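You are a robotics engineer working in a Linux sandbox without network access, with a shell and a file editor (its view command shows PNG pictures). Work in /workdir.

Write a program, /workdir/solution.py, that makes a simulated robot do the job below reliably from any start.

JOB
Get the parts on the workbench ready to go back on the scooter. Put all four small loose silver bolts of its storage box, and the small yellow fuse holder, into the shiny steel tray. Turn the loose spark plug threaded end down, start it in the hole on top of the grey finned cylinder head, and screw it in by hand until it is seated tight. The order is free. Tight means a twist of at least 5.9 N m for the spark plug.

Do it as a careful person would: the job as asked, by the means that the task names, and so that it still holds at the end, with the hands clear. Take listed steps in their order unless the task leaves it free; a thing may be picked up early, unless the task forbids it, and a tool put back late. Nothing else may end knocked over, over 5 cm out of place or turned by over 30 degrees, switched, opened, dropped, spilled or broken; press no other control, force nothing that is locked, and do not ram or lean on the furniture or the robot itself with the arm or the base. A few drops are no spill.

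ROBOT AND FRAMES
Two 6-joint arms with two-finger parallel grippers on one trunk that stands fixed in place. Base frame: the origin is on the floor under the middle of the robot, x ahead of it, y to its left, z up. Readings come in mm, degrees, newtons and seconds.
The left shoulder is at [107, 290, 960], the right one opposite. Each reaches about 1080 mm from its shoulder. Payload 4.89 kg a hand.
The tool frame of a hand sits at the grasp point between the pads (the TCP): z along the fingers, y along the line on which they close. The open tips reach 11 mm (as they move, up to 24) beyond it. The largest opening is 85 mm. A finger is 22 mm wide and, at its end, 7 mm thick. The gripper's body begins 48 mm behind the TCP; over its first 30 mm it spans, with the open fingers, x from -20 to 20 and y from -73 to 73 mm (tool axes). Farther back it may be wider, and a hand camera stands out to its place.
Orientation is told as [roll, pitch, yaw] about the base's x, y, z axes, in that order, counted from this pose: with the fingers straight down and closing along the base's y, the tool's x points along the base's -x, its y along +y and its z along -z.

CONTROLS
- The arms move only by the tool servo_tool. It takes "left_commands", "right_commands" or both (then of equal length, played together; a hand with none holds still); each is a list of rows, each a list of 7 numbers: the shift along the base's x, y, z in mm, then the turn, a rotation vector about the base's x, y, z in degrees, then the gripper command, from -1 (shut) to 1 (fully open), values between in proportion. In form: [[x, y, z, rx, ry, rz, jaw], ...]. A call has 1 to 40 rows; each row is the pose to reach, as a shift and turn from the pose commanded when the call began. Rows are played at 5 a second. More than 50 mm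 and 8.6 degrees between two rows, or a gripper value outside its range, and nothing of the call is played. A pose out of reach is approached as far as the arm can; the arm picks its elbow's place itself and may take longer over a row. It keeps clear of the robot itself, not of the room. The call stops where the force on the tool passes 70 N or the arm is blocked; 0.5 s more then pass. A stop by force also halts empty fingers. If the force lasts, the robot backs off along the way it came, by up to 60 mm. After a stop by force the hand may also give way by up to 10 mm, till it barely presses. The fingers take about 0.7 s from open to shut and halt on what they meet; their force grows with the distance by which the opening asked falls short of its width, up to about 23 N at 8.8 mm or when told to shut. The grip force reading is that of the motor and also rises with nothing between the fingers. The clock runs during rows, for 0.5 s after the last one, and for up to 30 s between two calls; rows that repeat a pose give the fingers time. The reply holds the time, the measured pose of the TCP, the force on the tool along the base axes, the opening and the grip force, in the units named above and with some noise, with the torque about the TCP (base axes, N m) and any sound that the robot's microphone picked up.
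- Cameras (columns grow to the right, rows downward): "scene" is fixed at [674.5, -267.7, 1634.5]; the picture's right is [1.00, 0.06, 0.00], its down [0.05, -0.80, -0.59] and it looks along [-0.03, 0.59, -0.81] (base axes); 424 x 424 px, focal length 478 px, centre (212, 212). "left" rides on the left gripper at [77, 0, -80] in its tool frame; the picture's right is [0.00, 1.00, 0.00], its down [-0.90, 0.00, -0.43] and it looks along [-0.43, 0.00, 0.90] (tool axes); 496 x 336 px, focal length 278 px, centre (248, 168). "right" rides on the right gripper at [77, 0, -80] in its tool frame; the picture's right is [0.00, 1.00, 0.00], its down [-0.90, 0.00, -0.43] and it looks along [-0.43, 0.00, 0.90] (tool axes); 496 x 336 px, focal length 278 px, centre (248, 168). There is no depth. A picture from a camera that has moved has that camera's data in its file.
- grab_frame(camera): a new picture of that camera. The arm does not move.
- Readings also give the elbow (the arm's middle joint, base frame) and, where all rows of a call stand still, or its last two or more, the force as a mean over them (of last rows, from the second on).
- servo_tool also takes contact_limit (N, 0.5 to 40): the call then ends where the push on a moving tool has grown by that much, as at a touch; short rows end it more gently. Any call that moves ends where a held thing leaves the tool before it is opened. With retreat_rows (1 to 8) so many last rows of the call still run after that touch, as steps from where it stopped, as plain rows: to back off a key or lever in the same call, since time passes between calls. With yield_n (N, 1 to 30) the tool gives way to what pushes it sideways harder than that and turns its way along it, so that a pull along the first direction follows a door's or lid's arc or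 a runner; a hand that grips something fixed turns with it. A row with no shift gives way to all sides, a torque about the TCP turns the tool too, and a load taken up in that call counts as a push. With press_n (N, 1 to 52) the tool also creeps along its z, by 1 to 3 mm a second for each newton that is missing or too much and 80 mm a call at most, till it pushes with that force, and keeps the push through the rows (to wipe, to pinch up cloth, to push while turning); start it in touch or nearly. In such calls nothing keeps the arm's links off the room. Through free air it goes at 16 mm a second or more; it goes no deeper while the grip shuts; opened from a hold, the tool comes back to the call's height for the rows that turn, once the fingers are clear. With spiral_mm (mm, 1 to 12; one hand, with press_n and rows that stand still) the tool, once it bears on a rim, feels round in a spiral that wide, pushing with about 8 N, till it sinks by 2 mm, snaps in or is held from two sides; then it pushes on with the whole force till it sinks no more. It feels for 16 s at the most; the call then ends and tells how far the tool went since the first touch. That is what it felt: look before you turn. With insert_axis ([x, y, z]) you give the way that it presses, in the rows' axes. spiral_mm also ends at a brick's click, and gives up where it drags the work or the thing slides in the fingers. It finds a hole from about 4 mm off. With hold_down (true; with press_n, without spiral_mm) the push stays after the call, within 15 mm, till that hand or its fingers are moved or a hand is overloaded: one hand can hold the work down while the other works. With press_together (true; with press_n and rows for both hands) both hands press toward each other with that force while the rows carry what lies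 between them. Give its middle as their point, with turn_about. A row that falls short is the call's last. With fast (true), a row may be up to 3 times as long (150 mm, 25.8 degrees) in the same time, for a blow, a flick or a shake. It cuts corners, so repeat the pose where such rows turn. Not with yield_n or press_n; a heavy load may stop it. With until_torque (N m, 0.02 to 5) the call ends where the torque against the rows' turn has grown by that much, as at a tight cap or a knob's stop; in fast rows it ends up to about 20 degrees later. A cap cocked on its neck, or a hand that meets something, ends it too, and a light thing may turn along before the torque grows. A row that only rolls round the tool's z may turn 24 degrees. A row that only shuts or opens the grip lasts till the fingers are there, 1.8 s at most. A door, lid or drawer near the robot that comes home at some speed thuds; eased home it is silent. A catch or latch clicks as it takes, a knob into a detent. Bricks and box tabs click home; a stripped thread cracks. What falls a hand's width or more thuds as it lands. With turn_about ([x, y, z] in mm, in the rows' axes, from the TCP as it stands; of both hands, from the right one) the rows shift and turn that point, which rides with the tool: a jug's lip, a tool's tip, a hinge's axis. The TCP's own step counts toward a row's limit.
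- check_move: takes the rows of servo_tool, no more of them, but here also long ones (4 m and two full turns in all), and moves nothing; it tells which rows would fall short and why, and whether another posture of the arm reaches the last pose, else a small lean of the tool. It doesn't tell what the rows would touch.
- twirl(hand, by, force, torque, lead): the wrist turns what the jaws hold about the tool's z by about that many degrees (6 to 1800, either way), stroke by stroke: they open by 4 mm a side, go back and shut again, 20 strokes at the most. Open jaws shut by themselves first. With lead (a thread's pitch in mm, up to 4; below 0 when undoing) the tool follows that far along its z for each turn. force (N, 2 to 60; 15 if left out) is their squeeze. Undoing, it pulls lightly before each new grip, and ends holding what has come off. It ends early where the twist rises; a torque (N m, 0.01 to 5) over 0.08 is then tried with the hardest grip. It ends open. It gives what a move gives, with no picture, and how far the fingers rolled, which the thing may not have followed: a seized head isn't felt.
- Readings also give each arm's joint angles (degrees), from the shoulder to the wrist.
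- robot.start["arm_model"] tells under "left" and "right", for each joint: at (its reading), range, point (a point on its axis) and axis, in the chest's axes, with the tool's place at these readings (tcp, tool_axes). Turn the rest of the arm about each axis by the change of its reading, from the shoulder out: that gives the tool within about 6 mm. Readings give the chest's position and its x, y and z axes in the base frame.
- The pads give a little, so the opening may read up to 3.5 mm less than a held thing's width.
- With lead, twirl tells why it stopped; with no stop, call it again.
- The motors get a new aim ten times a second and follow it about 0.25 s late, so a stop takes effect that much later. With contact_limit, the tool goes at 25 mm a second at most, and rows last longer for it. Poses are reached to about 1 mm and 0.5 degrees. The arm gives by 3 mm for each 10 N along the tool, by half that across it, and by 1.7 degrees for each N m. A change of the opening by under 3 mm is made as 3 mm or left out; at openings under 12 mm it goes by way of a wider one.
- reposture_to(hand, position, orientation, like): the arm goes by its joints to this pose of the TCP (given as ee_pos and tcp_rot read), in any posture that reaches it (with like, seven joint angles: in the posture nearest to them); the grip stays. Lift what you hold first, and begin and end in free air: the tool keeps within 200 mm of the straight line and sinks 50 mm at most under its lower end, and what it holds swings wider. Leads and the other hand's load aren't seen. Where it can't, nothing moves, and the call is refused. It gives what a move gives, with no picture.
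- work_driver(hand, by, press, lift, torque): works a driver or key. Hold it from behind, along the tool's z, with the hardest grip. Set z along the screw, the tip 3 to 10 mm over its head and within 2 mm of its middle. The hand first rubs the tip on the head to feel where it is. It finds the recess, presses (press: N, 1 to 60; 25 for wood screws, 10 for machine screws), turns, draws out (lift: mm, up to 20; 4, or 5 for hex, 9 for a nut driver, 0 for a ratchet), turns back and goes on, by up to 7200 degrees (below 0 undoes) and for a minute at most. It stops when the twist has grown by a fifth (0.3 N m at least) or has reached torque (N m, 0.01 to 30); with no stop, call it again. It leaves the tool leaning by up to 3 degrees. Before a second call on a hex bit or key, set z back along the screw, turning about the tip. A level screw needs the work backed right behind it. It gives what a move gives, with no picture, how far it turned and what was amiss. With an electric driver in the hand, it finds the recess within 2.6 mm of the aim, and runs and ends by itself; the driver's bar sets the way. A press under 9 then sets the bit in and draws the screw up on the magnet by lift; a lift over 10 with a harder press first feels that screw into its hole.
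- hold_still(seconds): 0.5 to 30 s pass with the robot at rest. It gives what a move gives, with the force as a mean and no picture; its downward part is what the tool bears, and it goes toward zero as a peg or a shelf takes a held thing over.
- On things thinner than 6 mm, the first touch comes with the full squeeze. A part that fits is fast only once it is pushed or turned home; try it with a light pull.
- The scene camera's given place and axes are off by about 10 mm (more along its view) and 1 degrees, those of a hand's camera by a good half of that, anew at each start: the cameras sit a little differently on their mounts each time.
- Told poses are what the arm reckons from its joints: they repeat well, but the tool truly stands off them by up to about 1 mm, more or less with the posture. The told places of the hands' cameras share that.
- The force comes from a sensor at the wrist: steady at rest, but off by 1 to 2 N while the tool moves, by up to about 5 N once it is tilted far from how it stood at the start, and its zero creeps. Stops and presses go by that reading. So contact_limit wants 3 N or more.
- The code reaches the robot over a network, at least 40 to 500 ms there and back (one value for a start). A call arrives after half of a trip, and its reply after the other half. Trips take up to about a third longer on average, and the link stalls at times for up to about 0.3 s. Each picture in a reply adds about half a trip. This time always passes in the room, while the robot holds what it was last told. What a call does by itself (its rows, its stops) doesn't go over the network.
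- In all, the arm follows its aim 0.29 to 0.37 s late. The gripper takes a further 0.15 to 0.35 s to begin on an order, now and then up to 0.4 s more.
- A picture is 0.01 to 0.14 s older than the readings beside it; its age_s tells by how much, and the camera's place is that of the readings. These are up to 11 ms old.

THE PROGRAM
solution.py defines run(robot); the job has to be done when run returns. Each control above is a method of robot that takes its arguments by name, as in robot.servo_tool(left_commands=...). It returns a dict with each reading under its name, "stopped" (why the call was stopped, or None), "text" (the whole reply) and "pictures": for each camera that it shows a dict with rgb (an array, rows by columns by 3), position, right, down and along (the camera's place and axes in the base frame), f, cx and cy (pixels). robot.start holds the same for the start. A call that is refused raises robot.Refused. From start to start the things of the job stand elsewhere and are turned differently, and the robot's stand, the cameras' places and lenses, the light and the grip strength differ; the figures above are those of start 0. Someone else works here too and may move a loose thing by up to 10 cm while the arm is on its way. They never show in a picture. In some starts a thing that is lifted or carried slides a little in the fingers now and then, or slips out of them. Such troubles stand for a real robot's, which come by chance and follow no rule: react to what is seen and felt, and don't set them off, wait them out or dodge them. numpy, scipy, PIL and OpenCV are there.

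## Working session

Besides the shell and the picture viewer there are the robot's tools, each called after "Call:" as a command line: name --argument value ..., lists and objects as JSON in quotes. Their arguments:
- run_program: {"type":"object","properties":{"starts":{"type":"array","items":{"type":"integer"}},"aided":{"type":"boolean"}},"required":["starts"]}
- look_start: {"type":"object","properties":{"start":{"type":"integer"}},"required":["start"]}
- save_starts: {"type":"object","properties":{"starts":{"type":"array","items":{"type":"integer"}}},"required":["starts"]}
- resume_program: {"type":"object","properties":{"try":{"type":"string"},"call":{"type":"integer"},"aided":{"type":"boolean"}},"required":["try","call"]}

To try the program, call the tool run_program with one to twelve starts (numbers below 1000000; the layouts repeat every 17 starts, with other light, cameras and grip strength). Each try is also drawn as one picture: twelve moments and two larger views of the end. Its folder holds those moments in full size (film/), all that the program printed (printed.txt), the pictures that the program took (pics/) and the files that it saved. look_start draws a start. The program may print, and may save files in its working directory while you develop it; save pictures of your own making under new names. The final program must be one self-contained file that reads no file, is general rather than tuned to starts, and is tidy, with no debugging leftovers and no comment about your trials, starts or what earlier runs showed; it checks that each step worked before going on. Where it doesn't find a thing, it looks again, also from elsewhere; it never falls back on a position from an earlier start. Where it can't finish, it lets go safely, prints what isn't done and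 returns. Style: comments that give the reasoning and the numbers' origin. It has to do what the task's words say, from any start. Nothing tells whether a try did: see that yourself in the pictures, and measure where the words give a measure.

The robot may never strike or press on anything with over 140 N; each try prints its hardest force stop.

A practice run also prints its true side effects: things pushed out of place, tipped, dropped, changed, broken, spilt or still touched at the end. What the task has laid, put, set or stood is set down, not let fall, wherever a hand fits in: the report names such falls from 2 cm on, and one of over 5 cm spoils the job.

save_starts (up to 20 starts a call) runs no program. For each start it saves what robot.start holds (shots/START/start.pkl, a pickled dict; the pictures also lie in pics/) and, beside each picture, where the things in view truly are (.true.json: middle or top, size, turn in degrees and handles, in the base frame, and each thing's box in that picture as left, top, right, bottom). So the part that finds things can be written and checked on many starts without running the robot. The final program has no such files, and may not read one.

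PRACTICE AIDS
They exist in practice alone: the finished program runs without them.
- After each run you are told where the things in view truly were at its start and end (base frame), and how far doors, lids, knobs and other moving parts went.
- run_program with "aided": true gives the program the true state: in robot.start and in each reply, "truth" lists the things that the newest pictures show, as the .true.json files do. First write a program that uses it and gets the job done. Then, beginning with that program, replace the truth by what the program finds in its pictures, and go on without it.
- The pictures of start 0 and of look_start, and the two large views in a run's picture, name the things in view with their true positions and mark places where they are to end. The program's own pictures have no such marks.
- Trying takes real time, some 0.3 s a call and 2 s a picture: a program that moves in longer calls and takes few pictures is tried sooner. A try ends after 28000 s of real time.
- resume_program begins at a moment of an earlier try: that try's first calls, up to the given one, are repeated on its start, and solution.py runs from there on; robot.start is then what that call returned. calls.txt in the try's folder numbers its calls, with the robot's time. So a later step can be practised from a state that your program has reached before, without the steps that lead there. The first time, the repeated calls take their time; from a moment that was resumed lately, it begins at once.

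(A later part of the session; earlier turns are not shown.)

```bash
cd /workdir; cat src/head.txt; cat src/a_motion.py
```

```text
"""Puts four bolts and a fuse holder into the steel tray, and screws the spark plug into the cylinder head.

The hand cameras look over the bench, which gives their own errors, a height map and the things' places. Each thing is
then found again from close by, taken, and put where it belongs; the fingers' width and the wrist's force check each step.
The fingers start the plug and run it down to its seat. They cannot give the twist that is asked for, so the last few
degrees are turned with the hand plug spanner from the bench, which is then laid back.
Lengths are in mm, angles in degrees, and places in the base frame unless a comment says otherwise.
"""
from collections import namedtuple
from contextlib import suppress
from functools import cached_property, partial
from itertools import islice, product

import cv2
import numpy as np
from scipy import ndimage, optimize
from scipy.spatial.transform import Rotation
from itertools import product
import numpy as np
import cv2
from scipy import ndimage, optimize
from scipy.spatial.transform import Rotation

UP = np.array([0.0, 0.0, 1.0])
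TOOL_DOWN = np.diag([-1.0, 1.0, -1.0])      # the tool's axes at roll, pitch, yaw = 0


class Trouble(Exception):
    """A step did not work; the message says what was seen or felt."""


class Lost(Trouble):
    """What the fingers carried has slipped out."""


def unit(v):
    return np.asarray(v, float) / np.linalg.norm(v)


def turn(rotvec):
    """Rotation matrix of a rotation vector in degrees."""
    return cv2.Rodrigues(np.radians(np.asarray(rotvec, float)))[0]


def rotvec(R):
    return Rotation.from_matrix(R).as_rotvec(degrees=True)


def heading(deg):
    return np.array([np.cos(np.radians(deg)), np.sin(np.radians(deg)), 0.0])


def bearing(v):
    return float(np.degrees(np.arctan2(v[1], v[0])))


def wrap(deg, period=360.0):
    return (deg + period / 2) % period - period / 2


def at(xy, z):
    return np.array([xy[0], xy[1], z], float)


def attitude(yaw, lean=(0.0, 0.0, 0.0)):
    """Tool axes: fingers down and turned by yaw, then swung toward the level vector lean by its length in degrees."""
    return turn(np.cross(lean, UP)) @ turn(yaw * UP) @ TOOL_DOWN


def yaw_and_lean(R):
    """The inverse of attitude."""
    level = at(R[:, 2], 0)
    lean = level / max(np.linalg.norm(level), 1e-9) * np.degrees(np.arccos(np.clip(-R[2, 2], -1, 1)))
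    return bearing(-(turn(np.cross(lean, UP)).T @ R)[:, 0]), lean


class Chain:
    """An arm's kinematics from robot.start["arm_model"], to plan within reach and joint limits."""

    def __init__(self, start, side):
        model = start["arm_model"][side]
        chest, axes = np.array(start["chest position"]), np.array(start["chest axes"]).T
        self.used = [i for i, (low, high) in enumerate(model["range"]) if high > low]
        self.q0 = np.array(model["at"])[self.used]
        self.points = np.array(model["point"])[self.used] @ axes.T + chest
        self.axes = np.array([unit(a) for a in np.array(model["axis"])[self.used] @ axes.T])
        self.tcp, self.tool = axes @ model["tcp"] + chest, axes @ np.array(model["tool_axes"]).T
        self.base = self.points[0]
        # Stay 4 degrees off all stops, and well off the stretched elbow and the flat wrist, where the arm loses a direction.
        self.low, self.high = (np.array(model["range"])[self.used] + [4, -4]).T
        self.low[2], self.low[4], self.high[4] = 14, 20, 160
        self.high[2], self.low[3] = 158, 70                     # past these, the wrist and the hand meet the shoulder

    def forward(self, q):
        R, t, points, axes = np.eye(3), np.zeros(3), [], []
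        for point, axis, change in zip(self.points, self.axes, q - self.q0):
            points.append(R @ point + t)
            axes.append(R @ axis)
            R = R @ turn(axis * change)
            t = points[-1] - R @ point
        return R @ self.tcp + t, R @ self.tool, np.array(points), np.array(axes)

    def follow(self, q, poses, slack=0):
        """Joint angles at the end of a row of near poses, or None if it leaves the arm's range by more than slack degrees."""
        # The wrist has to stay in front of the trunk. An arm that stands at a limit may leave it.
        low, high = np.minimum(self.low, q - 1) - slack, np.maximum(self.high, q + 1) + slack
        trunk = min(self.base[0] + 80, self.forward(q)[2][4, 0] - 2) - 5 * slack
        for p, R in poses:
            for _ in range(12):
                tcp, tool, points, axes = self.forward(q)
                miss = np.r_[p - tcp, 200 * cv2.Rodrigues(R @ tool.T)[0].ravel()]    # 200 mm weighs a radian
                if np.abs(miss).max() < 0.5:
                    break
                J = np.vstack([np.cross(axes, tcp - points).T, 200 * axes.T])
                q = q + np.clip(np.degrees(np.linalg.solve(J.T @ J + 25 * np.eye(6), J.T @ miss)), -20, 20)
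            else:
                return None
            if (q < low).any() or (q > high).any() or points[4, 0] < trunk:
                return None
        return q

    def route(self, q, start, goal, step=45.0, slack=0):
        """Poses of a straight move, with the wrist going round the way its stops allow; and the last joint angles."""
        (p0, R0), (p1, R1) = start, goal
        (yaw0, lean0), (yaw1, lean1) = yaw_and_lean(R0), yaw_and_lean(R1)
        short = wrap(yaw1 - yaw0)
        # A mere turn about the upright takes the lean along if it can: what the fingers hold then keeps its level.
        mere = np.linalg.norm(turn(short * UP) @ lean0 - lean1) < 3 < np.linalg.norm(lean1 - lean0)
        for spin, along in product((short, short - np.copysign(360, short)), (UP, 0 * UP) if mere else (0 * UP,)):
            swing = turn(-spin * along) @ lean1 - lean0
            # Rows may be 50 mm and 8.6 degrees apart.
            n = int(np.ceil(max(np.linalg.norm(p1 - p0) / step, (abs(spin) + np.linalg.norm(swing)) / 8, 1)))
            poses = [(p0 + (p1 - p0) * s, attitude(yaw0 + spin * s, turn(spin * s * along) @ (lean0 + swing * s)))
                     for s in np.arange(1, n + 1) / n]
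            end = self.follow(q, poses, slack)
            if end is not None:
                return poses, end
        return None, None

    def ceiling(self, q, p, R):
        """How high the tool can rise straight up from a pose that it has at the joint angles q."""
        for rise in range(20, 440, 20):
            q = self.follow(q, [(p + rise * UP, R)])
            if q is None:
                break
        return p[2] + max(rise - 30, 0)

    def easing(self, p):
        """The level direction from a place toward the middle of the arm's reach."""
        offset = at(p - self.base, 0)
        return unit(offset) * np.sign(550 - np.linalg.norm(offset))


class Arm:
    """One arm with its gripper and force sensor."""

    def __init__(self, robot, side):
        self.robot, self.side = robot, side
        self.chain = Chain(robot.start, side)
        self.opening = 85.0
        self.load = None                # points of what the fingers carry, in tool axes
        self.read(robot.start)

    def read(self, reply):
        get = lambda name: reply[f"{self.side}_{name}"]
        self.p = np.array(get("ee_pos"), float)
        self.R = Rotation.from_euler("xyz", get("tcp_rot"), degrees=True).as_matrix() @ TOOL_DOWN
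        self.q = np.array(get("joint angles"), float)[self.chain.used]
        self.force, self.moment = np.array(get("ft_force"), float), np.array(get("moment"), float)
        self.width = float(get("grip_width"))
        if self.load is not None and self.width < 3:
            self.load = None
            raise Lost(f"it slipped out of the {self.side} hand at {np.round(self.p)}")

    def rest(self):
        self.read(self.robot.hold_still(seconds=0.5))

    def send(self, control, rows, **options):
        """Hands rows of shift and turn, with the opening last asked for, to one of the robot's controls."""
        rows = [[float(v) for v in row] + [self.opening / 42.5 - 1] for row in rows]
        try:
            return control(**{f"{self.side}_commands": rows}, **options)
        except self.robot.Refused as refusal:
            raise Trouble(f"the {self.side} arm refused a move: {refusal}") from refusal

    def play(self, rows, **options):
        """Plays rows of shift and turn; tells why they were stopped, if so."""
        reply = self.send(self.robot.servo_tool, rows, **options)
        self.read(reply)
        if reply["stopped"] and self.load is not None:
            self.rest()                 # fingers that have lost their load need a moment to shut
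        return reply["stopped"]

    def grip(self, opening):
        self.opening = min(float(opening), 85.0)
        self.play([np.zeros(6)])
        return self.width

    def path(self, corners, step=100, slack=0):
        """The poses of each straight move from where the arm is through the corners, or None if it cannot go there."""
        q, here, legs = self.q, (self.p, self.R), []
        for corner in corners:
            poses, q = self.chain.route(q, here, corner, step, slack)
            if q is None:
                return None
            here, legs = corner, legs + [poses]
        return legs

    def reaches(self, *poses):
        return self.path(poses) is not None

    def hindered(self, *poses):
        """Whether the robot's own body or the other arm is in the way to poses that the arm reaches."""
        legs, rows, last = self.path(poses), [], np.zeros(3)
        # The check lets a row pass that is short by 5 mm, which is too much for a grip: so it is asked for 10 mm lower.
        legs[0].append((poses[0][0] - 10 * UP, poses[0][1]))
        way = [pose for leg in legs for pose in leg]
        for p, R in way[::-(len(way) // 40 + 1)][::-1]:
            # Past half a turn, the rotation vector has to grow on instead of flipping over.
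            short = rotvec(R @ self.R.T)
            last = min(short, short * (1 - 360 / max(np.linalg.norm(short), 1e-9)), key=lambda v: np.linalg.norm(v - last))
            rows.append(np.r_[p - self.p, last])
        return "fall short" in self.send(self.robot.check_move, rows)["text"]

    def move(self, p, R, step=45.0, via=(), **options):
        """A move in straight lines; tells why it was stopped, if so."""
        legs = self.path([*via, (p, R)], step) or self.path([*via, (p, R)], step, slack=3)    # it may just touch a limit
        if legs is None:
            raise Trouble(f"the {self.side} arm does not reach {np.round(p)}")
        poses = [pose for leg in legs for pose in leg]
        while poses:
            # A call takes 40 rows, and its rotation vectors are unique only below half a turn.
            turns = [rotvec(Rk @ self.R.T) for _, Rk in poses[:40]]
            n = next((k for k, t in enumerate(turns) if np.linalg.norm(t) > 165), len(turns))
            stopped = self.play([np.r_[pk - self.p, t] for (pk, _), t in zip(poses[:n], turns)], **options)
            if stopped:
                return stopped
            poses = poses[n:]
        return None

    def go(self, p, R, within=3.0, via=()):
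        """A move through free air. Rows count from the commanded pose, so a second move takes out what the first has missed."""
        for corners in via, (), ():
            stopped = self.move(p, R, via=corners)
            if stopped:
                raise Trouble(f"the {self.side} arm was stopped at {np.round(self.p)}: {stopped}")
            # A degree of the tool's turn moves the finger tips and what they hold by about a millimetre.
            miss = max(np.linalg.norm(p - self.p), np.linalg.norm(rotvec(R @ self.R.T)))
            if miss < within:
                return
        if miss > 3:
            raise Trouble(f"the {self.side} arm fell short of {np.round(p)}")

    def feel(self, p, R, step=2.0, limit=4):
        """Moves till the push has grown by limit newtons; tells whether it has. Rows of 2 mm overshoot a touch by about 6 N."""
        return self.move(p, R, step, contact_limit=limit) is not None
```

```bash
cd /workdir && cat src/e_work.py src/f_parts.py
```

```text
from d_room import *
from itertools import product

CAMERA, SIGHT = np.array([77.0, 0.0, -80.0]), unit([-0.43, 0.0, 0.90])      # a hand camera's place and axis in tool axes
SHAPES = {"tray": TRAY, "spanner": SPANNER, "fuse": FUSE, "plug": PLUG}
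# The least score at which a shape counts as seen. A long T-wrench looks much like the spanner.
SURE = {"head": 0.7, "tray": 0.7, "spanner": 0.9, "fuse": 0.7, "plug": 0.9}

# One way to do something: what speaks against it (in mm of room), the arm, the fingers' opening and the tool's poses.
Option = namedtuple("Option", "cost arm opening poses")


class Workplace:
    """The two arms, of which one works while the other is parked, and what is known of the bench."""

    # The left camera's stations for a survey: x, y, the tool's yaw, and the angle by which the view slants forward.
    # They show each spot in reach three times or so; the turned ones show how high things are and the camera's errors.
    STATIONS = ((420, 430, 0, 8), (210, 200, 0, 25), (420, 130, 0, 8), (540, 130, 0, 25), (620, 260, -75, 25), (690, 150, 0, 28),
                (730, 430, 0, 28), (560, 430, 0, 25), (660, 400, 70, 25), (780, 330, 150, 5), (620, 60, 90, 20))

    def __init__(self, robot):
        self.robot = robot
        self.arms = [Arm(robot, "left"), Arm(robot, "right")]
        self.cameras = {arm: Camera() for arm in self.arms}
        self.chest = robot.start["chest position"][2]
        self.arm = self.room = self.first_room = self.bench = self.marks = None
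        self.origin = None              # the pose at which the load was taken up
        self.fixed = {}                 # the head and what stands on it, by kind
        self.sought = dict(SHAPES)      # the loose things, but for those that are where they are to end
        self.missed = {}                # by kind, where a close look has just found nothing
        self.surveys = 0

    def see(self):
        arm = self.arm
        arm.rest()                                              # a picture is older than the readings beside it
        picture = self.robot.grab_frame(camera=arm.side)["pictures"][arm.side]
        return View(picture, self.cameras[arm], arm.width)

    def park(self, arm):
        """Beside the robot, over shoulder height and out of the other arm's way."""
        self.arm, pose = arm, ([350, np.copysign(480, arm.chain.base[1]), self.chest + 190], TOOL_DOWN)
        arm.go(*pose) if self.room is None else self.travel(*pose)
        self.arm = None

    def use(self, arm):
        if self.arm not in (None, arm):
            self.park(self.arm)
        self.arm = arm

    def nearest(self, *points):
        """The arms, first the one that has less far to reach."""
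        return sorted(self.arms, key=lambda arm: max(np.linalg.norm((p - arm.chain.base)[:2]) for p in points))

    def near(self, points):
        """Whether an arm can take a thing there, with its fingers leaning out."""
        return np.min([np.linalg.norm((points - arm.chain.base)[..., :2], axis=-1) for arm in self.arms], axis=0) < 1030

    def sweep(self):
        """Pictures of all that the arms reach, from 240 mm over the shoulders; each new sweep takes them from elsewhere."""
        views, shift = [], min(self.surveys, 1) * 50 * heading(140 * self.surveys)
        for arm in sorted(self.arms, key=lambda arm: arm is not self.arm):
            self.use(arm)
            self.park(arm)
            self.use(arm)
            arm.opening, sign = 85, np.sign(arm.chain.base[1])
            for x, y, yaw, slant in self.STATIONS:
                R = attitude(sign * yaw, (slant - 25.5) * heading(sign * yaw))
                p = [x, sign * y, self.chest + 240] + shift - R @ CAMERA
                if arm.reaches((p, R)):
                    arm.go(p, R, within=np.inf)                 # any place near the station will do
                    views.append(self.see())
        self.surveys += 1
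        return views

    def survey(self):
        """Looks over the whole bench and enters in a new room what it finds."""
        if self.room is None:
            for arm in self.arms:
                self.park(arm)
        views = self.sweep()
        if self.bench is None:
            for camera in self.cameras.values():
                camera.learn_wood([view for view in views if view.camera is camera])
            self.bench, self.marks = calibrate(views, rough_level(views, self.chest - np.arange(60, 340, 10)))
        room = self.room = Room(views, self.bench, self.marks)
        self.first_room = self.first_room or room
        corners = room.xy[(room.insets > 0) & (np.linalg.norm(room.xy, axis=-1) < 1150)]
        middle, half = at((corners.min(axis=0) + corners.max(axis=0)) / 2, self.bench), np.ptp(corners, axis=0) / 2 + 15
        if "head" not in self.fixed:                            # it is bolted down, and the plug will hide its hole
            hole = find(views, HOLE, middle, half, room.on_top)
            if hole.score > SURE["head"]:
                self.fixed["head"] = hole._replace(yaw=find(views, BOARD, at(hole.point, self.bench), 6).yaw)
        for kind, found in self.fixed.items():
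            room.put(kind, found)
        small = lambda points: room.vacant(points) & self.near(points)
        for kind, shape in self.sought.items():
            # Other things may chance to look like this one, so the place of such a miss is left out once.
            missed, fits = self.missed.pop(kind, np.zeros(3)), room.on_top if shape.radius > 60 else small
            found = find(views, shape, middle, half,
                         lambda points: fits(points) & (np.linalg.norm(points - missed, axis=-1) > 20))
            if found.score > SURE[kind]:
                room.put(kind, found)
        for bolt in find_bolts(views, self.bench + 9, room.inset):
            # The farther from the tray, the more likely a grey spot is the tip of some tool.
            score = bolt.score - sum(np.linalg.norm(bolt.point - tray.point) for tray in room.all("tray")) / 2500
            if score > 0.6 and small(bolt.point):
                room.put("bolt", bolt._replace(score=score))

    def known(self, kind):
        """The surest thing of this kind in the room."""
        if not self.room.all(kind):
            raise Trouble(f"no {kind} is to be seen")
        return max(self.room.all(kind), key=lambda found: found.score)

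    def fix(self, kind, point):
        """Notes a thing that stands on the head, or with None that it is gone."""
        self.room.take(self.fixed.pop(kind, None))
        if point is not None:
            self.fixed[kind] = Found(1, point, 0)
            self.room.put(kind, self.fixed[kind])

    def choose(self, options, enough=10, least=-6):
        """The best option within reach; its arm is then in use. Room counts up to enough; the map is good to about 6 mm."""
        rated = []
        for option in options:
            hand = hand_points(option.opening)
            room = min(self.room.clearance(p + hand @ R.T) for p, R in option.poses)
            if room >= least:
                rated.append((option.cost - min(room, enough), option))
        for _, option in sorted(rated, key=lambda r: r[0]):
            if option.arm.reaches(*option.poses):
                self.use(option.arm)
                if not option.arm.hindered(*option.poses):
                    return option
        return None

    def travel(self, p, R):
        """Up, across and down, as low as is clear: what slips out then does not fall far."""
        arm, goal = self.arm, (np.asarray(p, float), R)
        points = np.vstack([hand_points(arm.opening), hand_points(arm.width)] + ([] if arm.load is None else [arm.load]))
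        overs, beside = ((25, 5), 12) if arm.load is None else ((6,), 8)
        q = arm.chain.route(arm.q, (arm.p, arm.R), goal, step=100)[1]
        ends = [] if q is None else [(pose, arm.chain.ceiling(qk, *pose)) for qk, pose in ((arm.q, (arm.p, arm.R)), (q, goal))]
        best, most = None, -6
        for over, z in product(overs if ends else (), np.arange(min(arm.p[2], p[2]), self.bench + 420, 10)):
            # Where the arm is too stretched or folded to rise any farther, it eases by as much as it has yet to rise.
            (up, out), (down, back) = [[(at(pk, np.clip(z, pk[2], top)) + rise * (UP + arm.chain.easing(pk)), Rk)
                                        for rise in (0, max(z - top, 0))] for (pk, Rk), top in ends]
            corners = [up, out, back, down, goal]
            if not arm.reaches(*corners):                       # if that is no help, it rises on its way across
                corners = [up, down, goal]
            poses = arm.path(corners, step=15)
            if poses:
                swept = np.array([pk + points @ Rk.T for leg in poses[1:-1] for pk, Rk in leg]) - over * UP
                room = self.room.clearance(swept) if swept[..., 2].min() > self.bench + 8 else -np.inf
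                if room > most:
                    best, most = corners, room
                if room > beside:
                    break
        if best is None:
            raise Trouble(f"the {arm.side} arm has no clear way to {np.round(p)}")
        for pose in best:
            if np.linalg.norm(pose[0] - arm.p) > 1 or np.linalg.norm(rotvec(pose[1] @ arm.R.T)) > 0.5:
                arm.go(*pose)

    def look(self, point, distance, yaw):
        """A picture with the point in its middle, taken with the fingers open and about at this yaw."""
        arm, outward = self.arm, unit(at(point - self.arm.chain.base, 0))
        options = []
        for farther, lean, off in product((0, 50, 100), (0, 20, 35, -20), (0, 30, -30, 70, -70, 120, -120, 180)):
            R = attitude(yaw + off, lean * outward)
            p = point - R @ ((distance + farther) * SIGHT + CAMERA)
            options.append(Option(farther / 20 + abs(lean) / 10 + abs(off) / 30, arm, 85, [(p - 25 * UP, R), (p, R)]))
        option = self.choose(options, enough=15, least=12)
        if option is None:
            raise Trouble(f"the {arm.side} arm finds no place to look at {np.round(point)}")
        self.travel(*option.poses[-1])
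        if arm.width < 80:
            arm.grip(85)
        return self.see()

    def examine(self, kind, guess):
        """Finds a thing from close by, also if someone has moved it by up to 10 cm, and enters it anew."""
        arm, room = self.arm, self.room
        near, last = 200 if kind in ("bolt", "fuse", "plug") else 300, guess
        outward = bearing(guess.point - arm.chain.base)
        yaw = outward if guess.yaw is None else outward + wrap(guess.yaw - outward, 180)
        room.take(guess)
        for distance, off in (near, 0), (near + 120, 0), (near, 90), (near, -90), (near, 0):
            room.put(kind, last)
            try:
                view = self.look(last.point, distance, yaw + off)
            finally:
                room.take(last)
            if kind == "bolt":
                spots = grey_spots(Chart([view], Patch(last.point, 135, 0.6)), room.inset)
                # One that lies where another is known to lie is that other one.
                bolts = [spot for spot in spots if room.vacant(spot.point)
                         and all(np.linalg.norm(spot.point - other.point) > 8 for other in room.all(kind))]
                found = min(bolts, key=lambda b: np.linalg.norm(b.point - last.point), default=None)
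            else:
                found = find([view], SHAPES[kind], last.point - SHAPES[kind].height * UP, 115)
                found = found if found.score > SURE[kind] else None
            if found and distance == near and np.linalg.norm(found.point - last.point) < 25:
                room.put(kind, found)
                return found
            last = found or last
        self.missed[kind] = guess.point
        raise Trouble(f"the {kind} is not to be seen near {np.round(guess.point)}")

    def pick(self, option, widths, load, deeper=0):
        """Closes the fingers at the option's pose; load is the points of the thing, in the base frame.

        The lower finger of a rolled hand rises as it closes, so the hand may then go deeper by so many mm.
        """
        self.use(option.arm)
        arm, (p, R) = option.arm, option.poses[0]
        arm.opening = option.opening
        self.travel(p + 28 * UP, R)
        arm.go(p + 28 * UP, R, within=0.6)
        if arm.feel(p, R, step=4) and arm.p[2] > p[2] + 3:
            arm.go(p + 40 * UP, R)
            raise Trouble(f"the fingers met something {arm.p[2] - p[2]:.0f} mm over {np.round(p)}")
        if deeper:
            arm.grip(widths[1])
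            arm.feel(p + deeper * R[:, 2], R, step=1)
        width = arm.grip(0)
        if not widths[0] < width < widths[1]:
            arm.grip(option.opening)
            arm.go(p + 40 * UP, R)
            raise Trouble(f"the fingers closed to {width:.0f} mm at {np.round(p)}")
        arm.load, self.origin = (load - arm.p) @ arm.R, (arm.p, arm.R)
        # Something may overhang the thing, as the head's ports do: then it is first drawn out sideways.
        points = arm.p + 3 * UP + np.vstack([hand_points(width), arm.load]) @ arm.R.T
        shifts = [np.zeros(3)] + [18 * heading(angle) for angle in range(0, 360, 30)]
        shift = max(shifts, key=lambda shift: min(self.room.clearance(points + shift), 5))
        if shift.any():
            arm.go(arm.p + 3 * UP, R)
            arm.go(arm.p + shift, R)

    def set_down(self, p, R, early=6):
        self.travel(p + 22 * UP, R)
        return self.lower(p, R, early)

    def lower(self, p, R, early):
        """Lowers the load till it touches, at p or up to early mm higher, and lets go; tells whether it did."""
        arm = self.arm
        touched = arm.feel(p + 8 * UP, R, step=4) or arm.feel(p - 6 * UP, R)
        if not touched or arm.p[2] > p[2] + early:
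            arm.go(p + 30 * UP, R)
            return False
        arm.go(arm.p + 1.5 * UP, R)                             # takes the push off, or the thing springs out
        arm.load = None
        arm.grip(arm.width + 13)
        arm.go(arm.p + 45 * UP, R)
        return True

    def let_go(self):
        """After a trouble: what the hand still holds goes back to where it lay, or else down onto what is there."""
        arm = self.arm
        if arm is None or arm.opening:
            return
        if arm.load is None:
            arm.grip(arm.width + 13)                            # shut on the screwed-in plug, or on nothing after a slip
            return
        p, R = self.origin
        try:
            if self.set_down(p, R, early=22):
                return
        except Trouble as trouble:
            print(f"While laying down: {trouble}")
        if arm.load is not None:
            arm.load = None
            arm.play([[0, 0, z, 0, 0, 0] for z in np.linspace(0, p[2] - 10 - arm.p[2], 40)], contact_limit=4)
            arm.grip(arm.width + 13)
            arm.play([[0, 0, 45, 0, 0, 0]])


def persist(work, step, *arguments, tries=5):
    """Does a step. After a trouble the hand lets go, the bench is looked over anew and the step is begun again."""
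    for attempt in range(1, tries + 1):
        try:
            if attempt > 1:
                work.survey()
            return step(work, *arguments)
        except Trouble as trouble:
            print(f"Trouble: {trouble}")
            work.let_go()
            if attempt == tries:
                raise
from e_work import *

# Places in the tray's axes, far enough apart and from its walls for the open fingers. The first is for the fuse holder.
SLOTS = {"fuse": [(21, 18), (21, 0)], "bolt": [(-42, 18), (-42, -18), (42, -18), (0, -18), (-21, 0), (21, -8)]}
TRAY_FLOOR = 4


def from_above(point, R, floor):
    """The tool's place that has the shut finger tips over the point, with their lowest corner 2 mm over the floor."""
    return at(point, floor + 2 + 11 * abs(R[2, 0]) + 12 * abs(R[2, 1])) - tip_length(12) * R[:, 2]


def grips(arm, part, floor, openings, skews):
    """Ways to take a lying part from above: across it, or askew, leaning or less open where a neighbour is in the way."""
    outward = bearing(part.point - arm.chain.base)
    axis = outward if part.yaw is None else part.yaw
    for opening, skew, back, lean in product(openings, skews, (0, 180), (0, 15, -15, 30, -30)):
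        yaw = axis + skew + back
        R = attitude(yaw, lean * heading(yaw))
        cost = (openings[0] - opening) / 3 + abs(lean) / 6 + abs(wrap(yaw - outward)) / 200
        yield Option(cost + (0 if part.yaw is None else abs(skew) / 8), arm, opening, [(from_above(part.point, R, floor), R)])


def stow(work, kind, guess, slots, layout):
    """Takes one small part and sets it down in the first of the slots that is free; layout tells the tray's ends apart."""
    room, tray = work.room, work.known("tray")
    along = layout + wrap(tray.yaw - layout, 180)
    arm, part = work.arm, work.examine(kind, guess)
    room.take(part)
    if kind == "fuse":
        # It is held by its yellow half, 20 mm from its middle; the pads turn it square to them.
        spot, ahead = part._replace(point=part.point - 6 * heading(part.yaw)), 20
        option = work.choose(grips(arm, spot, work.bench, (38, 30), (0, 8, -8)))
        outline = block((-12, 52), (-9, 9), (0, 12), 10)
    else:
        spot, ahead = part, 0
        option = work.choose(grips(arm, spot, work.bench, (36, 27), range(-75, 91, 15)))
        outline = block((-9, 9), (-9, 9), (0, 21), 10)
    if option is None:
        raise Trouble(f"the fingers have no room at the {kind}")
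    axis = bearing(option.poses[0][1][:, 1]) + 90
    axis += 180 * (abs(wrap(axis - (part.yaw or 0))) > 90)
    try:
        work.pick(option, (4, 25), at(spot.point, work.bench) + outline @ turn(axis * UP).T)
    except Trouble:
        room.put(kind, part._replace(score=0.9 * guess.score))  # so the others come first
        raise
    # The part keeps its level: the tool only turns about the upright, to lay it along or across the tray.
    offset, R = work.origin[0] - at(spot.point, work.bench) - ahead * heading(axis), work.origin[1]
    # If a part that has slipped blocks all free slots, this one may lie on top of it.
    for early, (u, v) in product((6, 18), slots):
        options = []
        for yaw in (0, 180) if kind == "fuse" else (0, 90, 180, 270):
            spin = wrap(along + yaw - axis)
            place = at(tray.point + u * heading(along) + v * heading(along + 90), work.bench + TRAY_FLOOR)
            pose = place + turn(spin * UP) @ offset, turn(spin * UP) @ R
            options.append(Option(abs(spin) / 100, arm, arm.width + 13, [pose]))
        option = work.choose(options)
        if option and work.set_down(*option.poses[0], early):
            slots.remove((u, v))
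            break
    else:
        raise Trouble(f"the {kind} finds no place in the tray")
    # The tray is loose too: see that it is still under the place.
    tips = option.poses[0][0] + 24 * option.poses[0][1][:, 2]
    if not inside(work.examine("tray", tray), rim(-60, -8), tips):
        raise Trouble(f"the {kind} was set down beside the tray")


def stow_all(work, kind, wanted, layout):
    """Puts so many parts of one kind into the tray; returns how many are left."""
    slots, slipped_in, troubles, vain, tray_seen = list(SLOTS[kind]), 0, 0, 0, False
    while wanted and troubles < 10 and vain < 3:
        try:
            if not (work.room.all(kind) and work.room.all("tray")):
                # What slipped out over the tray, and is not on the bench when that is looked over again, lies in the tray.
                if vain and wanted <= slipped_in and work.room.all("tray"):
                    return 0
                work.survey()
                vain += 1
                continue
            tray, part = work.known("tray"), work.known(kind)
            # There are only so many, so the least sure of the others are something else.
            for other in sorted(work.room.all(kind), key=lambda other: -other.score)[wanted + max(vain - 1, 0):]:
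                work.room.take(other)
            work.use(work.nearest(part.point, tray.point)[0])
            if not tray_seen:
                work.examine("tray", tray)
            stow(work, kind, part, slots, layout)
            wanted, vain, tray_seen = wanted - 1, 0, True
        except Trouble as trouble:
            print(f"With the {kind}: {trouble}")
            troubles, tray_seen = troubles + 1, False
            work.let_go()
            if isinstance(trouble, Lost):
                slipped_in += inside(work.known("tray"), rim(-60, 15), work.arm.p)
                vain = 0
                for other in work.room.all(kind):               # it may have hit them, so all are looked for anew
                    work.room.take(other)
    return wanted


def tidy_up(work):
    """Fills the tray, the fuse holder first, as its metal tab would pass for a bolt. Returns what is not done."""
    layout = persist(work, lambda work: work.known("tray").yaw)
    left = {"fuse holder": stow_all(work, "fuse", 1, layout)}
    if not left["fuse holder"]:
        del work.sought["fuse"]
    left["bolts"] = stow_all(work, "bolt", 4, layout)
    return [f"{name} not in the tray: {count}" for name, count in left.items() if count]
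```

```bash
cd /workdir && cat src/g_plug.py src/d_room.py
```

```text
from f_parts import *
from functools import partial

# The plug, measured from its threaded end: thread to 19 mm, hexagon to 30.5, ceramic to 58, terminal to 66.
PLUG_LENGTH, THREAD_LENGTH, PITCH = 66, 19, 1.0
PLUG_OUTLINE = block((-33, 33), (-8, 8), (0, 16), 9)
# The thread takes from 1.5 mm off, so spots 2 mm apart leave no gap. The first axis is the one that is less well known.
SPOTS = [(0, 0), (2, 0), (-2, 0), (1, 1.8), (-1, -1.8), (-1, 1.8), (1, -1.8), (4, 0), (-4, 0)]


# How a rod sits in the fingers: its axes (the first runs toward its foot) and its foot, both in tool axes.
Hold = namedtuple("Hold", "axes foot")
SLIDE = 18                              # room that is left for an upright rod to slide down in the fingers


def as_held(work, axes, foot):
    """The hold on a rod that lay so when it was gripped. The pads have centred it."""
    p, R = work.origin
    return Hold(R.T @ axes, (foot - p) @ R * [1, 0, 1])


def upright(hold, point, yaw):
    """The pose that stands the rod with its foot on the point, the fingers leaning toward yaw."""
    R = turn((yaw + 180) * UP) @ turn([0, 90, 0]) @ hold.axes.T
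    return point - R @ hold.foot, R


def yaw_of(hold, R):
    """The yaw of an upright pose."""
    return bearing((R @ hold.axes)[:, 1]) + 90


def rearing(work, hold, lying, yaw):
    """Poses that raise the held rod from a lying pose onto its foot and turn it to about this yaw, each as low as is clear.

    The bench lets the fingers take a lying rod only some 6 mm deep. Upright, it can slide in them without coming out.
    """
    arm, (p, R), axis, options = work.arm, lying, hold.axes[:, 0], []
    hand, pitch = hand_points(arm.width), unit(np.cross(UP, R @ axis)) * np.degrees(np.arccos(-R[2] @ axis))
    for off, rows in product((0, 40, -40, 80, -80), (12, 6, 0)):
        # Twelve rows would raise it without any turn about the upright; after so many of them the hand goes the straight way.
        tilts = [(p + 5 * k * UP, turn(pitch * k / 12) @ R) for k in range(1, rows + 1)]
        legs = arm.path([lying, *tilts, (p + 80 * UP, upright(hold, p, yaw + off)[1])])
        poses, z, cost = [], p[2], abs(off)
        for k, (_, Rk) in enumerate(tilts + legs[-1] if legs else ()):
            erect = max(-Rk[2] @ axis, 0)
            points = np.vstack([hand, arm.load, arm.load + SLIDE * erect ** 2 * axis]) @ Rk.T
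            z = max(z, work.bench + 4 - points[:, 2].min())
            while work.room.clearance(at(p, z - 3) + points) < min(2 * k - 4, 4) and z < work.bench + 400:
                z += 5
            poses.append((at(p, z), Rk))
            cost += 3 + (z - p[2]) * (1 - erect ** 2) / 2       # how long it takes, and how far the rod may fall while aslant
        # The hand rises ahead of a turn that needs much more height.
        poses = [(at(p, max(q[2], later[2] - 15)), Rk) for (q, Rk), (later, _) in zip(poses, poses[1:] + poses[-1:])]
        if poses:
            options.append(Option(cost, arm, arm.width, [lying] + poses))
    option = work.choose(options, enough=0)
    return option.poses if option else [lying]


def stand_up(work, hold, pose):
    """Carries the rod that has just been taken, upright, to the pose."""
    arm = work.arm
    *via, last = rearing(work, hold, (arm.p, arm.R), yaw_of(hold, pose[1]))
    arm.go(*last, via=via)
    arm.load = np.vstack([arm.load, arm.load + SLIDE * hold.axes[:, 0]])
    work.travel(*pose)


def locate_hole(work):
    """Views from three sides cancel what is left of the camera's errors."""
    guess = work.known("head").point
    work.use(work.nearest(guess)[0])
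    outward = bearing(guess - work.arm.chain.base)
    hole, miss = sight_hole([work.look(guess, 180, outward + off) for off in (120, 0, -120)], guess)
    if miss > 3 or abs(hole[2] - guess[2]) > 8:
        raise Trouble("the views of the hole do not agree")
    return at(hole, guess[2])


def slanted_grips(work, plug, hole):
    """The ceramic between fingers that lean 45 degrees toward the thread: a quarter turn of the wrist then stands the plug up."""
    along = heading(plug.yaw)
    R = attitude(plug.yaw + 180, 45 * along)
    # The axis is 8 mm high; 3 mm more keep the lower corner of the fingers off the bench.
    p = at(plug.point, work.bench + 11) - 11 * along - 20 * R[:, 2]
    for arm in work.arms:
        outward = bearing(hole - arm.chain.base)
        poses = [(p, R), (p + 120 * UP, R), (hole + 80 * UP, attitude(outward, 45 * heading(outward)))]
        yield Option(np.linalg.norm(hole - arm.chain.base) / 100, arm, 30, poses)


def lay_plug_out(work, plug, hole):
    """Takes the plug from above and lays it on a free stretch of the bench, where the slanted grip works."""
    room, arm = work.room, work.nearest(plug.point, hole)[0]
    hexagon = plug._replace(point=plug.point + 8 * heading(plug.yaw))
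    grip = work.choose(grips(arm, hexagon, work.bench, (36, 28), (0,)))
    if grip is None:
        raise Trouble("the fingers have no room at the plug")
    (p, R), options = grip.poses[0], []
    for place, off in product(room.patch.points()[::10, ::10][room.insets[::10, ::10] > 60], (-40, 40)):
        yaw = bearing(place - arm.chain.base) + off
        spin = turn((yaw - plug.yaw) * UP)
        slanted = next(o for o in slanted_grips(work, Found(1, place, yaw), hole) if o.arm is arm)
        poses = [(place + spin @ (p - at(plug.point, work.bench)), spin @ R)] + slanted.poses[:2]
        options.append(Option(np.linalg.norm(place - plug.point) / 10, arm, 36, poses))
    # The plug's ends stand out 30 mm beyond the fingers.
    place = work.choose(options, enough=45, least=35)
    if place is None:
        raise Trouble("the bench has no free place for the plug")
    work.pick(grip, (9, 21), at(plug.point, work.bench) + PLUG_OUTLINE @ turn(plug.yaw * UP).T)
    q, S = place.poses[0]
    if not work.set_down(q, S):
        raise Trouble("the plug does not come to lie")
    spin = S @ R.T
    laid = Found(1, q + spin @ (plug.point - p), plug.yaw + bearing(spin[:, 0]))
    room.put("plug", laid)
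    return laid


def start_thread(work, hole, hold):
    """Sets the held plug on the hole and turns it, spot after spot, till a light pull finds it fast."""
    arm = work.arm
    outward, twist = bearing(hole - arm.chain.base), 40
    stand, foot = partial(upright, hold), hold.foot
    clear = SLIDE + 7
    poses = lambda yaw: [stand(hole + clear * UP, yaw + twist / 2), stand(hole, yaw + twist / 2), stand(hole, yaw - twist / 2)]
    option = work.choose(Option(abs(off) / 15, arm, 30, poses(outward + off)) for off in range(-90, 91, 15))
    if option is None:
        raise Trouble("the hand has no room at the hole")
    yaw = yaw_of(hold, option.poses[0][1])
    stand_up(work, hold, option.poses[0])
    for along, across in SPOTS:
        spot = hole + along * heading(yaw) + across * heading(yaw + 90)
        arm.go(*stand(spot + clear * UP, yaw), within=0.4)
        arm.rest()
        free = arm.force[2]
        if not arm.feel(*stand(spot - 6 * UP, yaw), step=1.5):
            break
        clear = (arm.p + arm.R @ foot - hole)[2] + 8            # the touch tells how far the plug has slid
        arm.play([[0, 0, -2.5, 0, 0, 0]] * 3)
        arm.play([[0, 0, 0, 0, 0, -min(angle, twist)] for angle in range(5, twist + 11, 5)], turn_about=(arm.R @ foot).tolist())
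        low = (arm.p + arm.R @ foot)[2]
        # The arm gives way, so it is raised bit by bit, till either the plug comes up or it pulls back.
        for _ in range(6):
            arm.play([[0, 0, 3, 0, 0, 0]] * 3)
            if arm.force[2] < free - 4.5:
                return True
            if (arm.p + arm.R @ foot)[2] > low + 3:
                break
    arm.go(*option.poses[0])
    return False


def start_plug(work):
    """Takes the plug from the bench, starts it in its hole and lets go. Returns the hole's place."""
    plug, hole = work.known("plug"), locate_hole(work)
    for _ in range(3):
        plug = work.examine("plug", plug)
        work.room.take(plug)
        option = work.choose(slanted_grips(work, plug, hole), least=2)
        if option:
            break
        plug = lay_plug_out(work, plug, hole)
    else:
        raise Trouble("the plug lies where it cannot be taken")
    arm, axes = option.arm, turn(plug.yaw * UP)
    work.pick(option, (8, 13), at(plug.point, work.bench) + PLUG_OUTLINE @ axes.T)
    if not start_thread(work, hole, as_held(work, axes, at(plug.point, work.bench + 8) + 33 * axes[:, 0])):
        raise Trouble("the plug's thread does not take")
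    arm.load = None
    arm.play([[0, 0, -3, 0, 0, 0]])                             # takes the pull off
    arm.grip(32)
    del work.sought["plug"]
    work.fix("standing plug", hole)
    arm.go(arm.p - 45 * arm.R[:, 2], arm.R)
    return hole


def plug_top(arm, centre, R):
    """The height of the plug's terminal, felt with the shut fingers."""
    above = centre + (PLUG_LENGTH + tip_length(0) + 8) * UP
    arm.go(above, R)
    arm.grip(0)
    if not arm.feel(above - (THREAD_LENGTH + 14) * UP, R):
        raise Trouble("the plug does not stand in its hole")
    top = arm.p[2] - tip_length(0)
    arm.go(above, R)
    arm.grip(28)
    return top


def roll(arm, angle, **options):
    """Turns the upright tool about its axis, in the longest rows that are allowed for that."""
    n = int(np.ceil(abs(angle) / 23.5))
    return arm.play([[0, 0, 0, 0, 0, angle * k / n] for k in range(1, n + 1)], **options)


def find_corners(arm):
    """Turns the shut fingers on, over the seated hexagon, whose corners force them 2 mm apart every 60 degrees.

    Returns the direction of two of these corners, or None if the plug turns along.
    """
    yaws, widths = [], []
    for _ in range(12):
        roll(arm, -5)
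        yaws.append(np.radians(yaw_and_lean(arm.R)[0]))
        widths.append(arm.width)
    waves = np.column_stack([np.cos(6 * np.array(yaws)), np.sin(6 * np.array(yaws)), np.ones(len(yaws))])
    fit = np.linalg.lstsq(waves, widths, rcond=None)[0]
    if np.hypot(*fit[:2]) < 0.7 or np.std(waves @ fit - widths) > 0.35:
        return None
    return bearing(fit) / 6 + 90                                # the fingers close across the tool's yaw


def run_down(work, hole):
    """Screws the started plug in with the fingers till it sits. Returns its axis and the direction of two of its corners."""
    arm, centre, stroke = work.nearest(hole)[0], hole.copy(), 300
    work.use(arm)
    outward = bearing(hole - arm.chain.base)
    work.travel(hole + 115 * UP, attitude(outward))
    # The wrist's last joint goes 175 degrees to either side, so the strokes are laid evenly about its middle.
    first = outward - arm.q[5] * np.sign(arm.chain.forward(arm.q)[3][5, 2]) + stroke / 2
    R = attitude(first)
    for _ in range(4):
        depth = hole[2] + PLUG_LENGTH - plug_top(arm, centre, R)
        for _ in range(12):
            # The tips are 3.5 mm over the hexagon's lower edge: that keeps them off the boss when the plug is down.
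            arm.go(at(centre, hole[2] - min(depth, THREAD_LENGTH) + 22.5 + tip_length(16)), R, within=1.5)
            if not 14 < arm.grip(0) < 20:
                raise Trouble(f"the fingers closed to {arm.width:.0f} mm on the plug's hexagon")
            # The plug has pushed the hand onto its axis, in the direction in which the fingers close.
            centre += arm.R[:, 1] * ((arm.p - centre) @ arm.R[:, 1]) * [1, 1, 0]
            # The free thread takes 0.08 N m; the weakest grip slips over the corners at about 0.25.
            seated = roll(arm, -stroke, until_torque=0.17)
            centre += arm.R[:, 1] * ((arm.p - centre) @ arm.R[:, 1]) * [1, 1, 0]
            turned = (first - yaw_and_lean(arm.R)[0] + 20) % 360 - 20
            depth += PITCH * turned / 360
            arm.grip(28)
            roll(arm, turned)
            if seated:
                arm.grip(0)
                corners = find_corners(arm)
                arm.grip(28)
                if corners is not None:
                    depth = hole[2] + PLUG_LENGTH - plug_top(arm, centre, R)
                    if depth < THREAD_LENGTH - 4:
                        raise Trouble(f"the plug binds {depth:.0f} mm down its thread of {THREAD_LENGTH}")
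                    work.fix("standing plug", None)
                    work.fix("seated plug", centre)
                    return centre, corners
    raise Trouble("the plug turns but does not come to its seat")
from c_find import *


def block(x, y, z, step):
    """Points that fill a box, at most step apart."""
    spans = [np.linspace(low, high, int(np.ceil((high - low) / step)) + 1) for low, high in (x, y, z)]
    return np.stack(np.meshgrid(*spans), axis=-1).reshape(-1, 3)


def tip_length(opening):
    """How far the finger tips reach beyond the TCP: they swing forward on an arc as they shut."""
    return np.interp(opening, [0, 30, 60, 85], [24.5, 23.5, 19, 11])


def hand_points(opening):
    """Points on the gripper, its camera and the wrist, in tool axes."""
    tip, gap = tip_length(opening), opening / 2
    # Each slice of a finger: how far behind the tip, half its width, its outer side.
    slices = (0, 11, gap + 7), (10, 11, gap + 9), (22, 11, gap + 16), (36, 14, gap + 25), (55, 20, 50 + gap / 2), (85, 20, 73)
    finger = np.vstack([block((-half, half), (gap, outer), (tip - back,) * 2, 8 + back / 4) for back, half, outer in slices])
    camera = block((52, 102), (-27, 27), (-105, -55), 26)
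    wrist = [radius * heading(angle) + z * UP
             for z, radius in ((-90, 42), (-150, 45), (-210, 60), (-280, 75)) for angle in range(0, 360, 30)]
    return np.vstack([finger, finger * [1, -1, 1], camera, wrist])


# What the known things take up: regions in the axes of their shapes, each with its height. The first holds all the others.
BODIES = {"head": [(box(-90, 90, 97), 0), (box(-76, 76, 96), 24), (box(-90, 90, 36), 80), (box(-56, 56, 56), 100)],
          "tray": [(rim(-60, 8), 0), (rim(-12, -5), 12), (rim(-5, 0), 26)],
          "spanner": [(both(box(-86, 86, 19), box(-86, -59, 98)), 0), (both(box(-78, 78, 11), box(-78, -67, 90)), 24)],
          "plug": [(box(-39, 39, 15), 0), (box(-33, 33, 9), 18)],
          "fuse": [(box(-24, 52, 15), 0), (box(-18, 46, 9), 14)],
          "bolt": [(ring(0, 17), 0), (ring(0, 10), 22)],
          "standing plug": [(ring(0, 12), 165)],
          "seated plug": [(ring(0, 12), 147)],
          "standing spanner": [(ring(0, 92), 256)]}


class Room:
    """How high things stand on the bench. A place is empty wherever a camera sees bare wood behind it."""

    LEVELS = np.array([1, 8, 16, 24, 32, 44, 58, 72, 86, 100, 125, 150, 190, 260])

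    def __init__(self, views, bench, marks):
        self.patch, self.bench = Patch([630, 0, bench], (480, 840), 3), bench
        self.xy = self.patch.points()[..., :2]
        standing = self.outline(Chart(views, self.patch), marks)
        self.insets, self.carved = self.distances(standing), np.zeros(standing.shape)
        # A ray that passes the bench's edge tells nothing, unless it meets a floor that looks like the wood.
        ends = (view.lift(np.dstack(np.indices(view.clear.shape)[::-1]), bench) for view in views)
        woods = [np.float32(np.dstack([wooden(view.tones), self.inset(end) > 0])) for view, end in zip(views, ends)]
        for level, above in zip(self.LEVELS, np.r_[self.LEVELS[1:], 260]):
            drawn = [view.draw(self.layer(level), wood, farthest=700) for view, wood in zip(views, woods)]
            shown = sum(ok * (wood.max(axis=-1) > 0.5) for wood, ok in drawn)
            bare = sum(ok * (wood[..., 0] > 0.5) for wood, ok in drawn)
            # Metal may mirror the wood in one view, so a third of them, or three, have to agree.
            standing = standing & (bare < np.clip(shown / 3, 1, 3))
            if level == self.LEVELS[0]:
                standing = ndimage.binary_opening(standing & (shown > 0), np.ones((2, 2)))
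            self.carved[standing] = above
        self.carved = ndimage.grey_closing(self.carved, 5)      # brown labels and the like carve narrow holes
        self.bulky = ndimage.binary_opening(self.carved > 44, iterations=4)      # wider than a bolt
        self.carved[self.flat(views) & (self.carved > 32)] = 32
        self.things, self.ways = [], None

    def layer(self, level):
        return Patch(at(self.patch.middle, self.bench + level), self.patch.half * self.patch.scale, self.patch.scale)

    def flat(self, views):
        """Where the views show one pattern on a level under 30 mm. A wide, low thing hides much wood and so seems tall."""
        patterns, agreement = [blur(view.tones[..., 0], 1) - blur(view.tones[..., 0], 4) for view in views], 0
        for level in 14, 20, 26:
            drawn, shown = map(np.array, zip(*[view.draw(self.layer(level), pattern) for view, pattern in zip(views, patterns)]))
            others = shown.sum(axis=0) - 1
            total, power = (drawn * shown).sum(axis=0), (drawn ** 2 * shown).sum(axis=0)
            # The outline is left out, and plain surfaces count for little: the foot of a tall thing would agree too.
            weight = ndimage.binary_erosion(self.carved > level, iterations=4) & (others > 1)
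            agreement = np.maximum(agreement, blur((total ** 2 - power) * weight, 7) / (blur(power * others * weight, 7) + 0.004))
        return agreement > 0.36

    def outline(self, chart, marks):
        """The bench top: the hull of the well lit wood that has marks at its level. The floor may be as brown."""
        labels, _ = ndimage.label(ndimage.binary_opening(chart.seen & wooden(chart.tones) & (chart.light > -0.4), iterations=2))
        counts = np.bincount(labels[self.cells(marks)])
        wood = np.isin(labels, np.flatnonzero(counts > len(marks) / 20)) & (labels > 0)
        hull = cv2.convexHull(np.argwhere(wood)[:, ::-1].astype(np.int32))
        return ndimage.binary_erosion(cv2.fillConvexPoly(np.zeros(wood.shape, np.uint8), hull, 1), iterations=2)

    def cells(self, points):
        pixels = np.clip(np.round(self.patch.pixel(points)).astype(int), 0, np.subtract(self.patch.size, 1))
        return pixels[..., 1], pixels[..., 0]

    def distances(self, region):
        """How far each cell lies within the region; below 0 outside it."""
        within = lambda cells: np.minimum(cv2.distanceTransform(cells.astype(np.uint8), cv2.DIST_L2, 5), 40)
        return (within(region) - within(~region) - 0.5) * self.patch.scale

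    def inset(self, points):
        """How far points lie within the bench's edge."""
        return self.insets[self.cells(points)]

    def on_top(self, points):
        return self.inset(points) > -15                         # a thing may jut out over the edge

    def put(self, kind, found):
        """Enters a known thing; its true outline replaces the carved one."""
        own = inside(found, BODIES[kind][0][0], self.xy) & (~self.bulky | (kind in ("head", "tray")))
        self.carved[own], self.bulky[own] = 0, False
        self.things.append((kind, found))
        self.ways = None

    def take(self, found):
        self.things = [thing for thing in self.things if thing[1] is not found]
        self.ways = None

    def all(self, kind):
        return [found for name, found in self.things if name == kind]

    def vacant(self, points):
        """Where a small part may lie: on the bench, and neither within a known thing nor within a bulky one."""
        taken = [inside(found, BODIES[kind][0][0], points) for kind, found in self.things if kind != "bolt"]
        return self.on_top(points) & ~self.bulky[self.cells(points)] & ~np.any(taken, axis=0)

    def height(self):
        known = [inside(found, region, self.xy) * height for kind, found in self.things for region, height in BODIES[kind]]
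        return np.max([self.carved, *known], axis=0)

    def clearance(self, points):
        """The least sideways room between the points and what stands higher than they are; below 0 inside a thing."""
        if self.ways is None:
            height = self.height()
            self.ways = np.array([self.distances(height <= level) for level in self.LEVELS])
        levels = np.maximum(np.searchsorted(self.LEVELS, points[..., 2] - self.bench, side="right") - 1, 0)
        return float(self.ways[(levels, *self.cells(points))].min())
```

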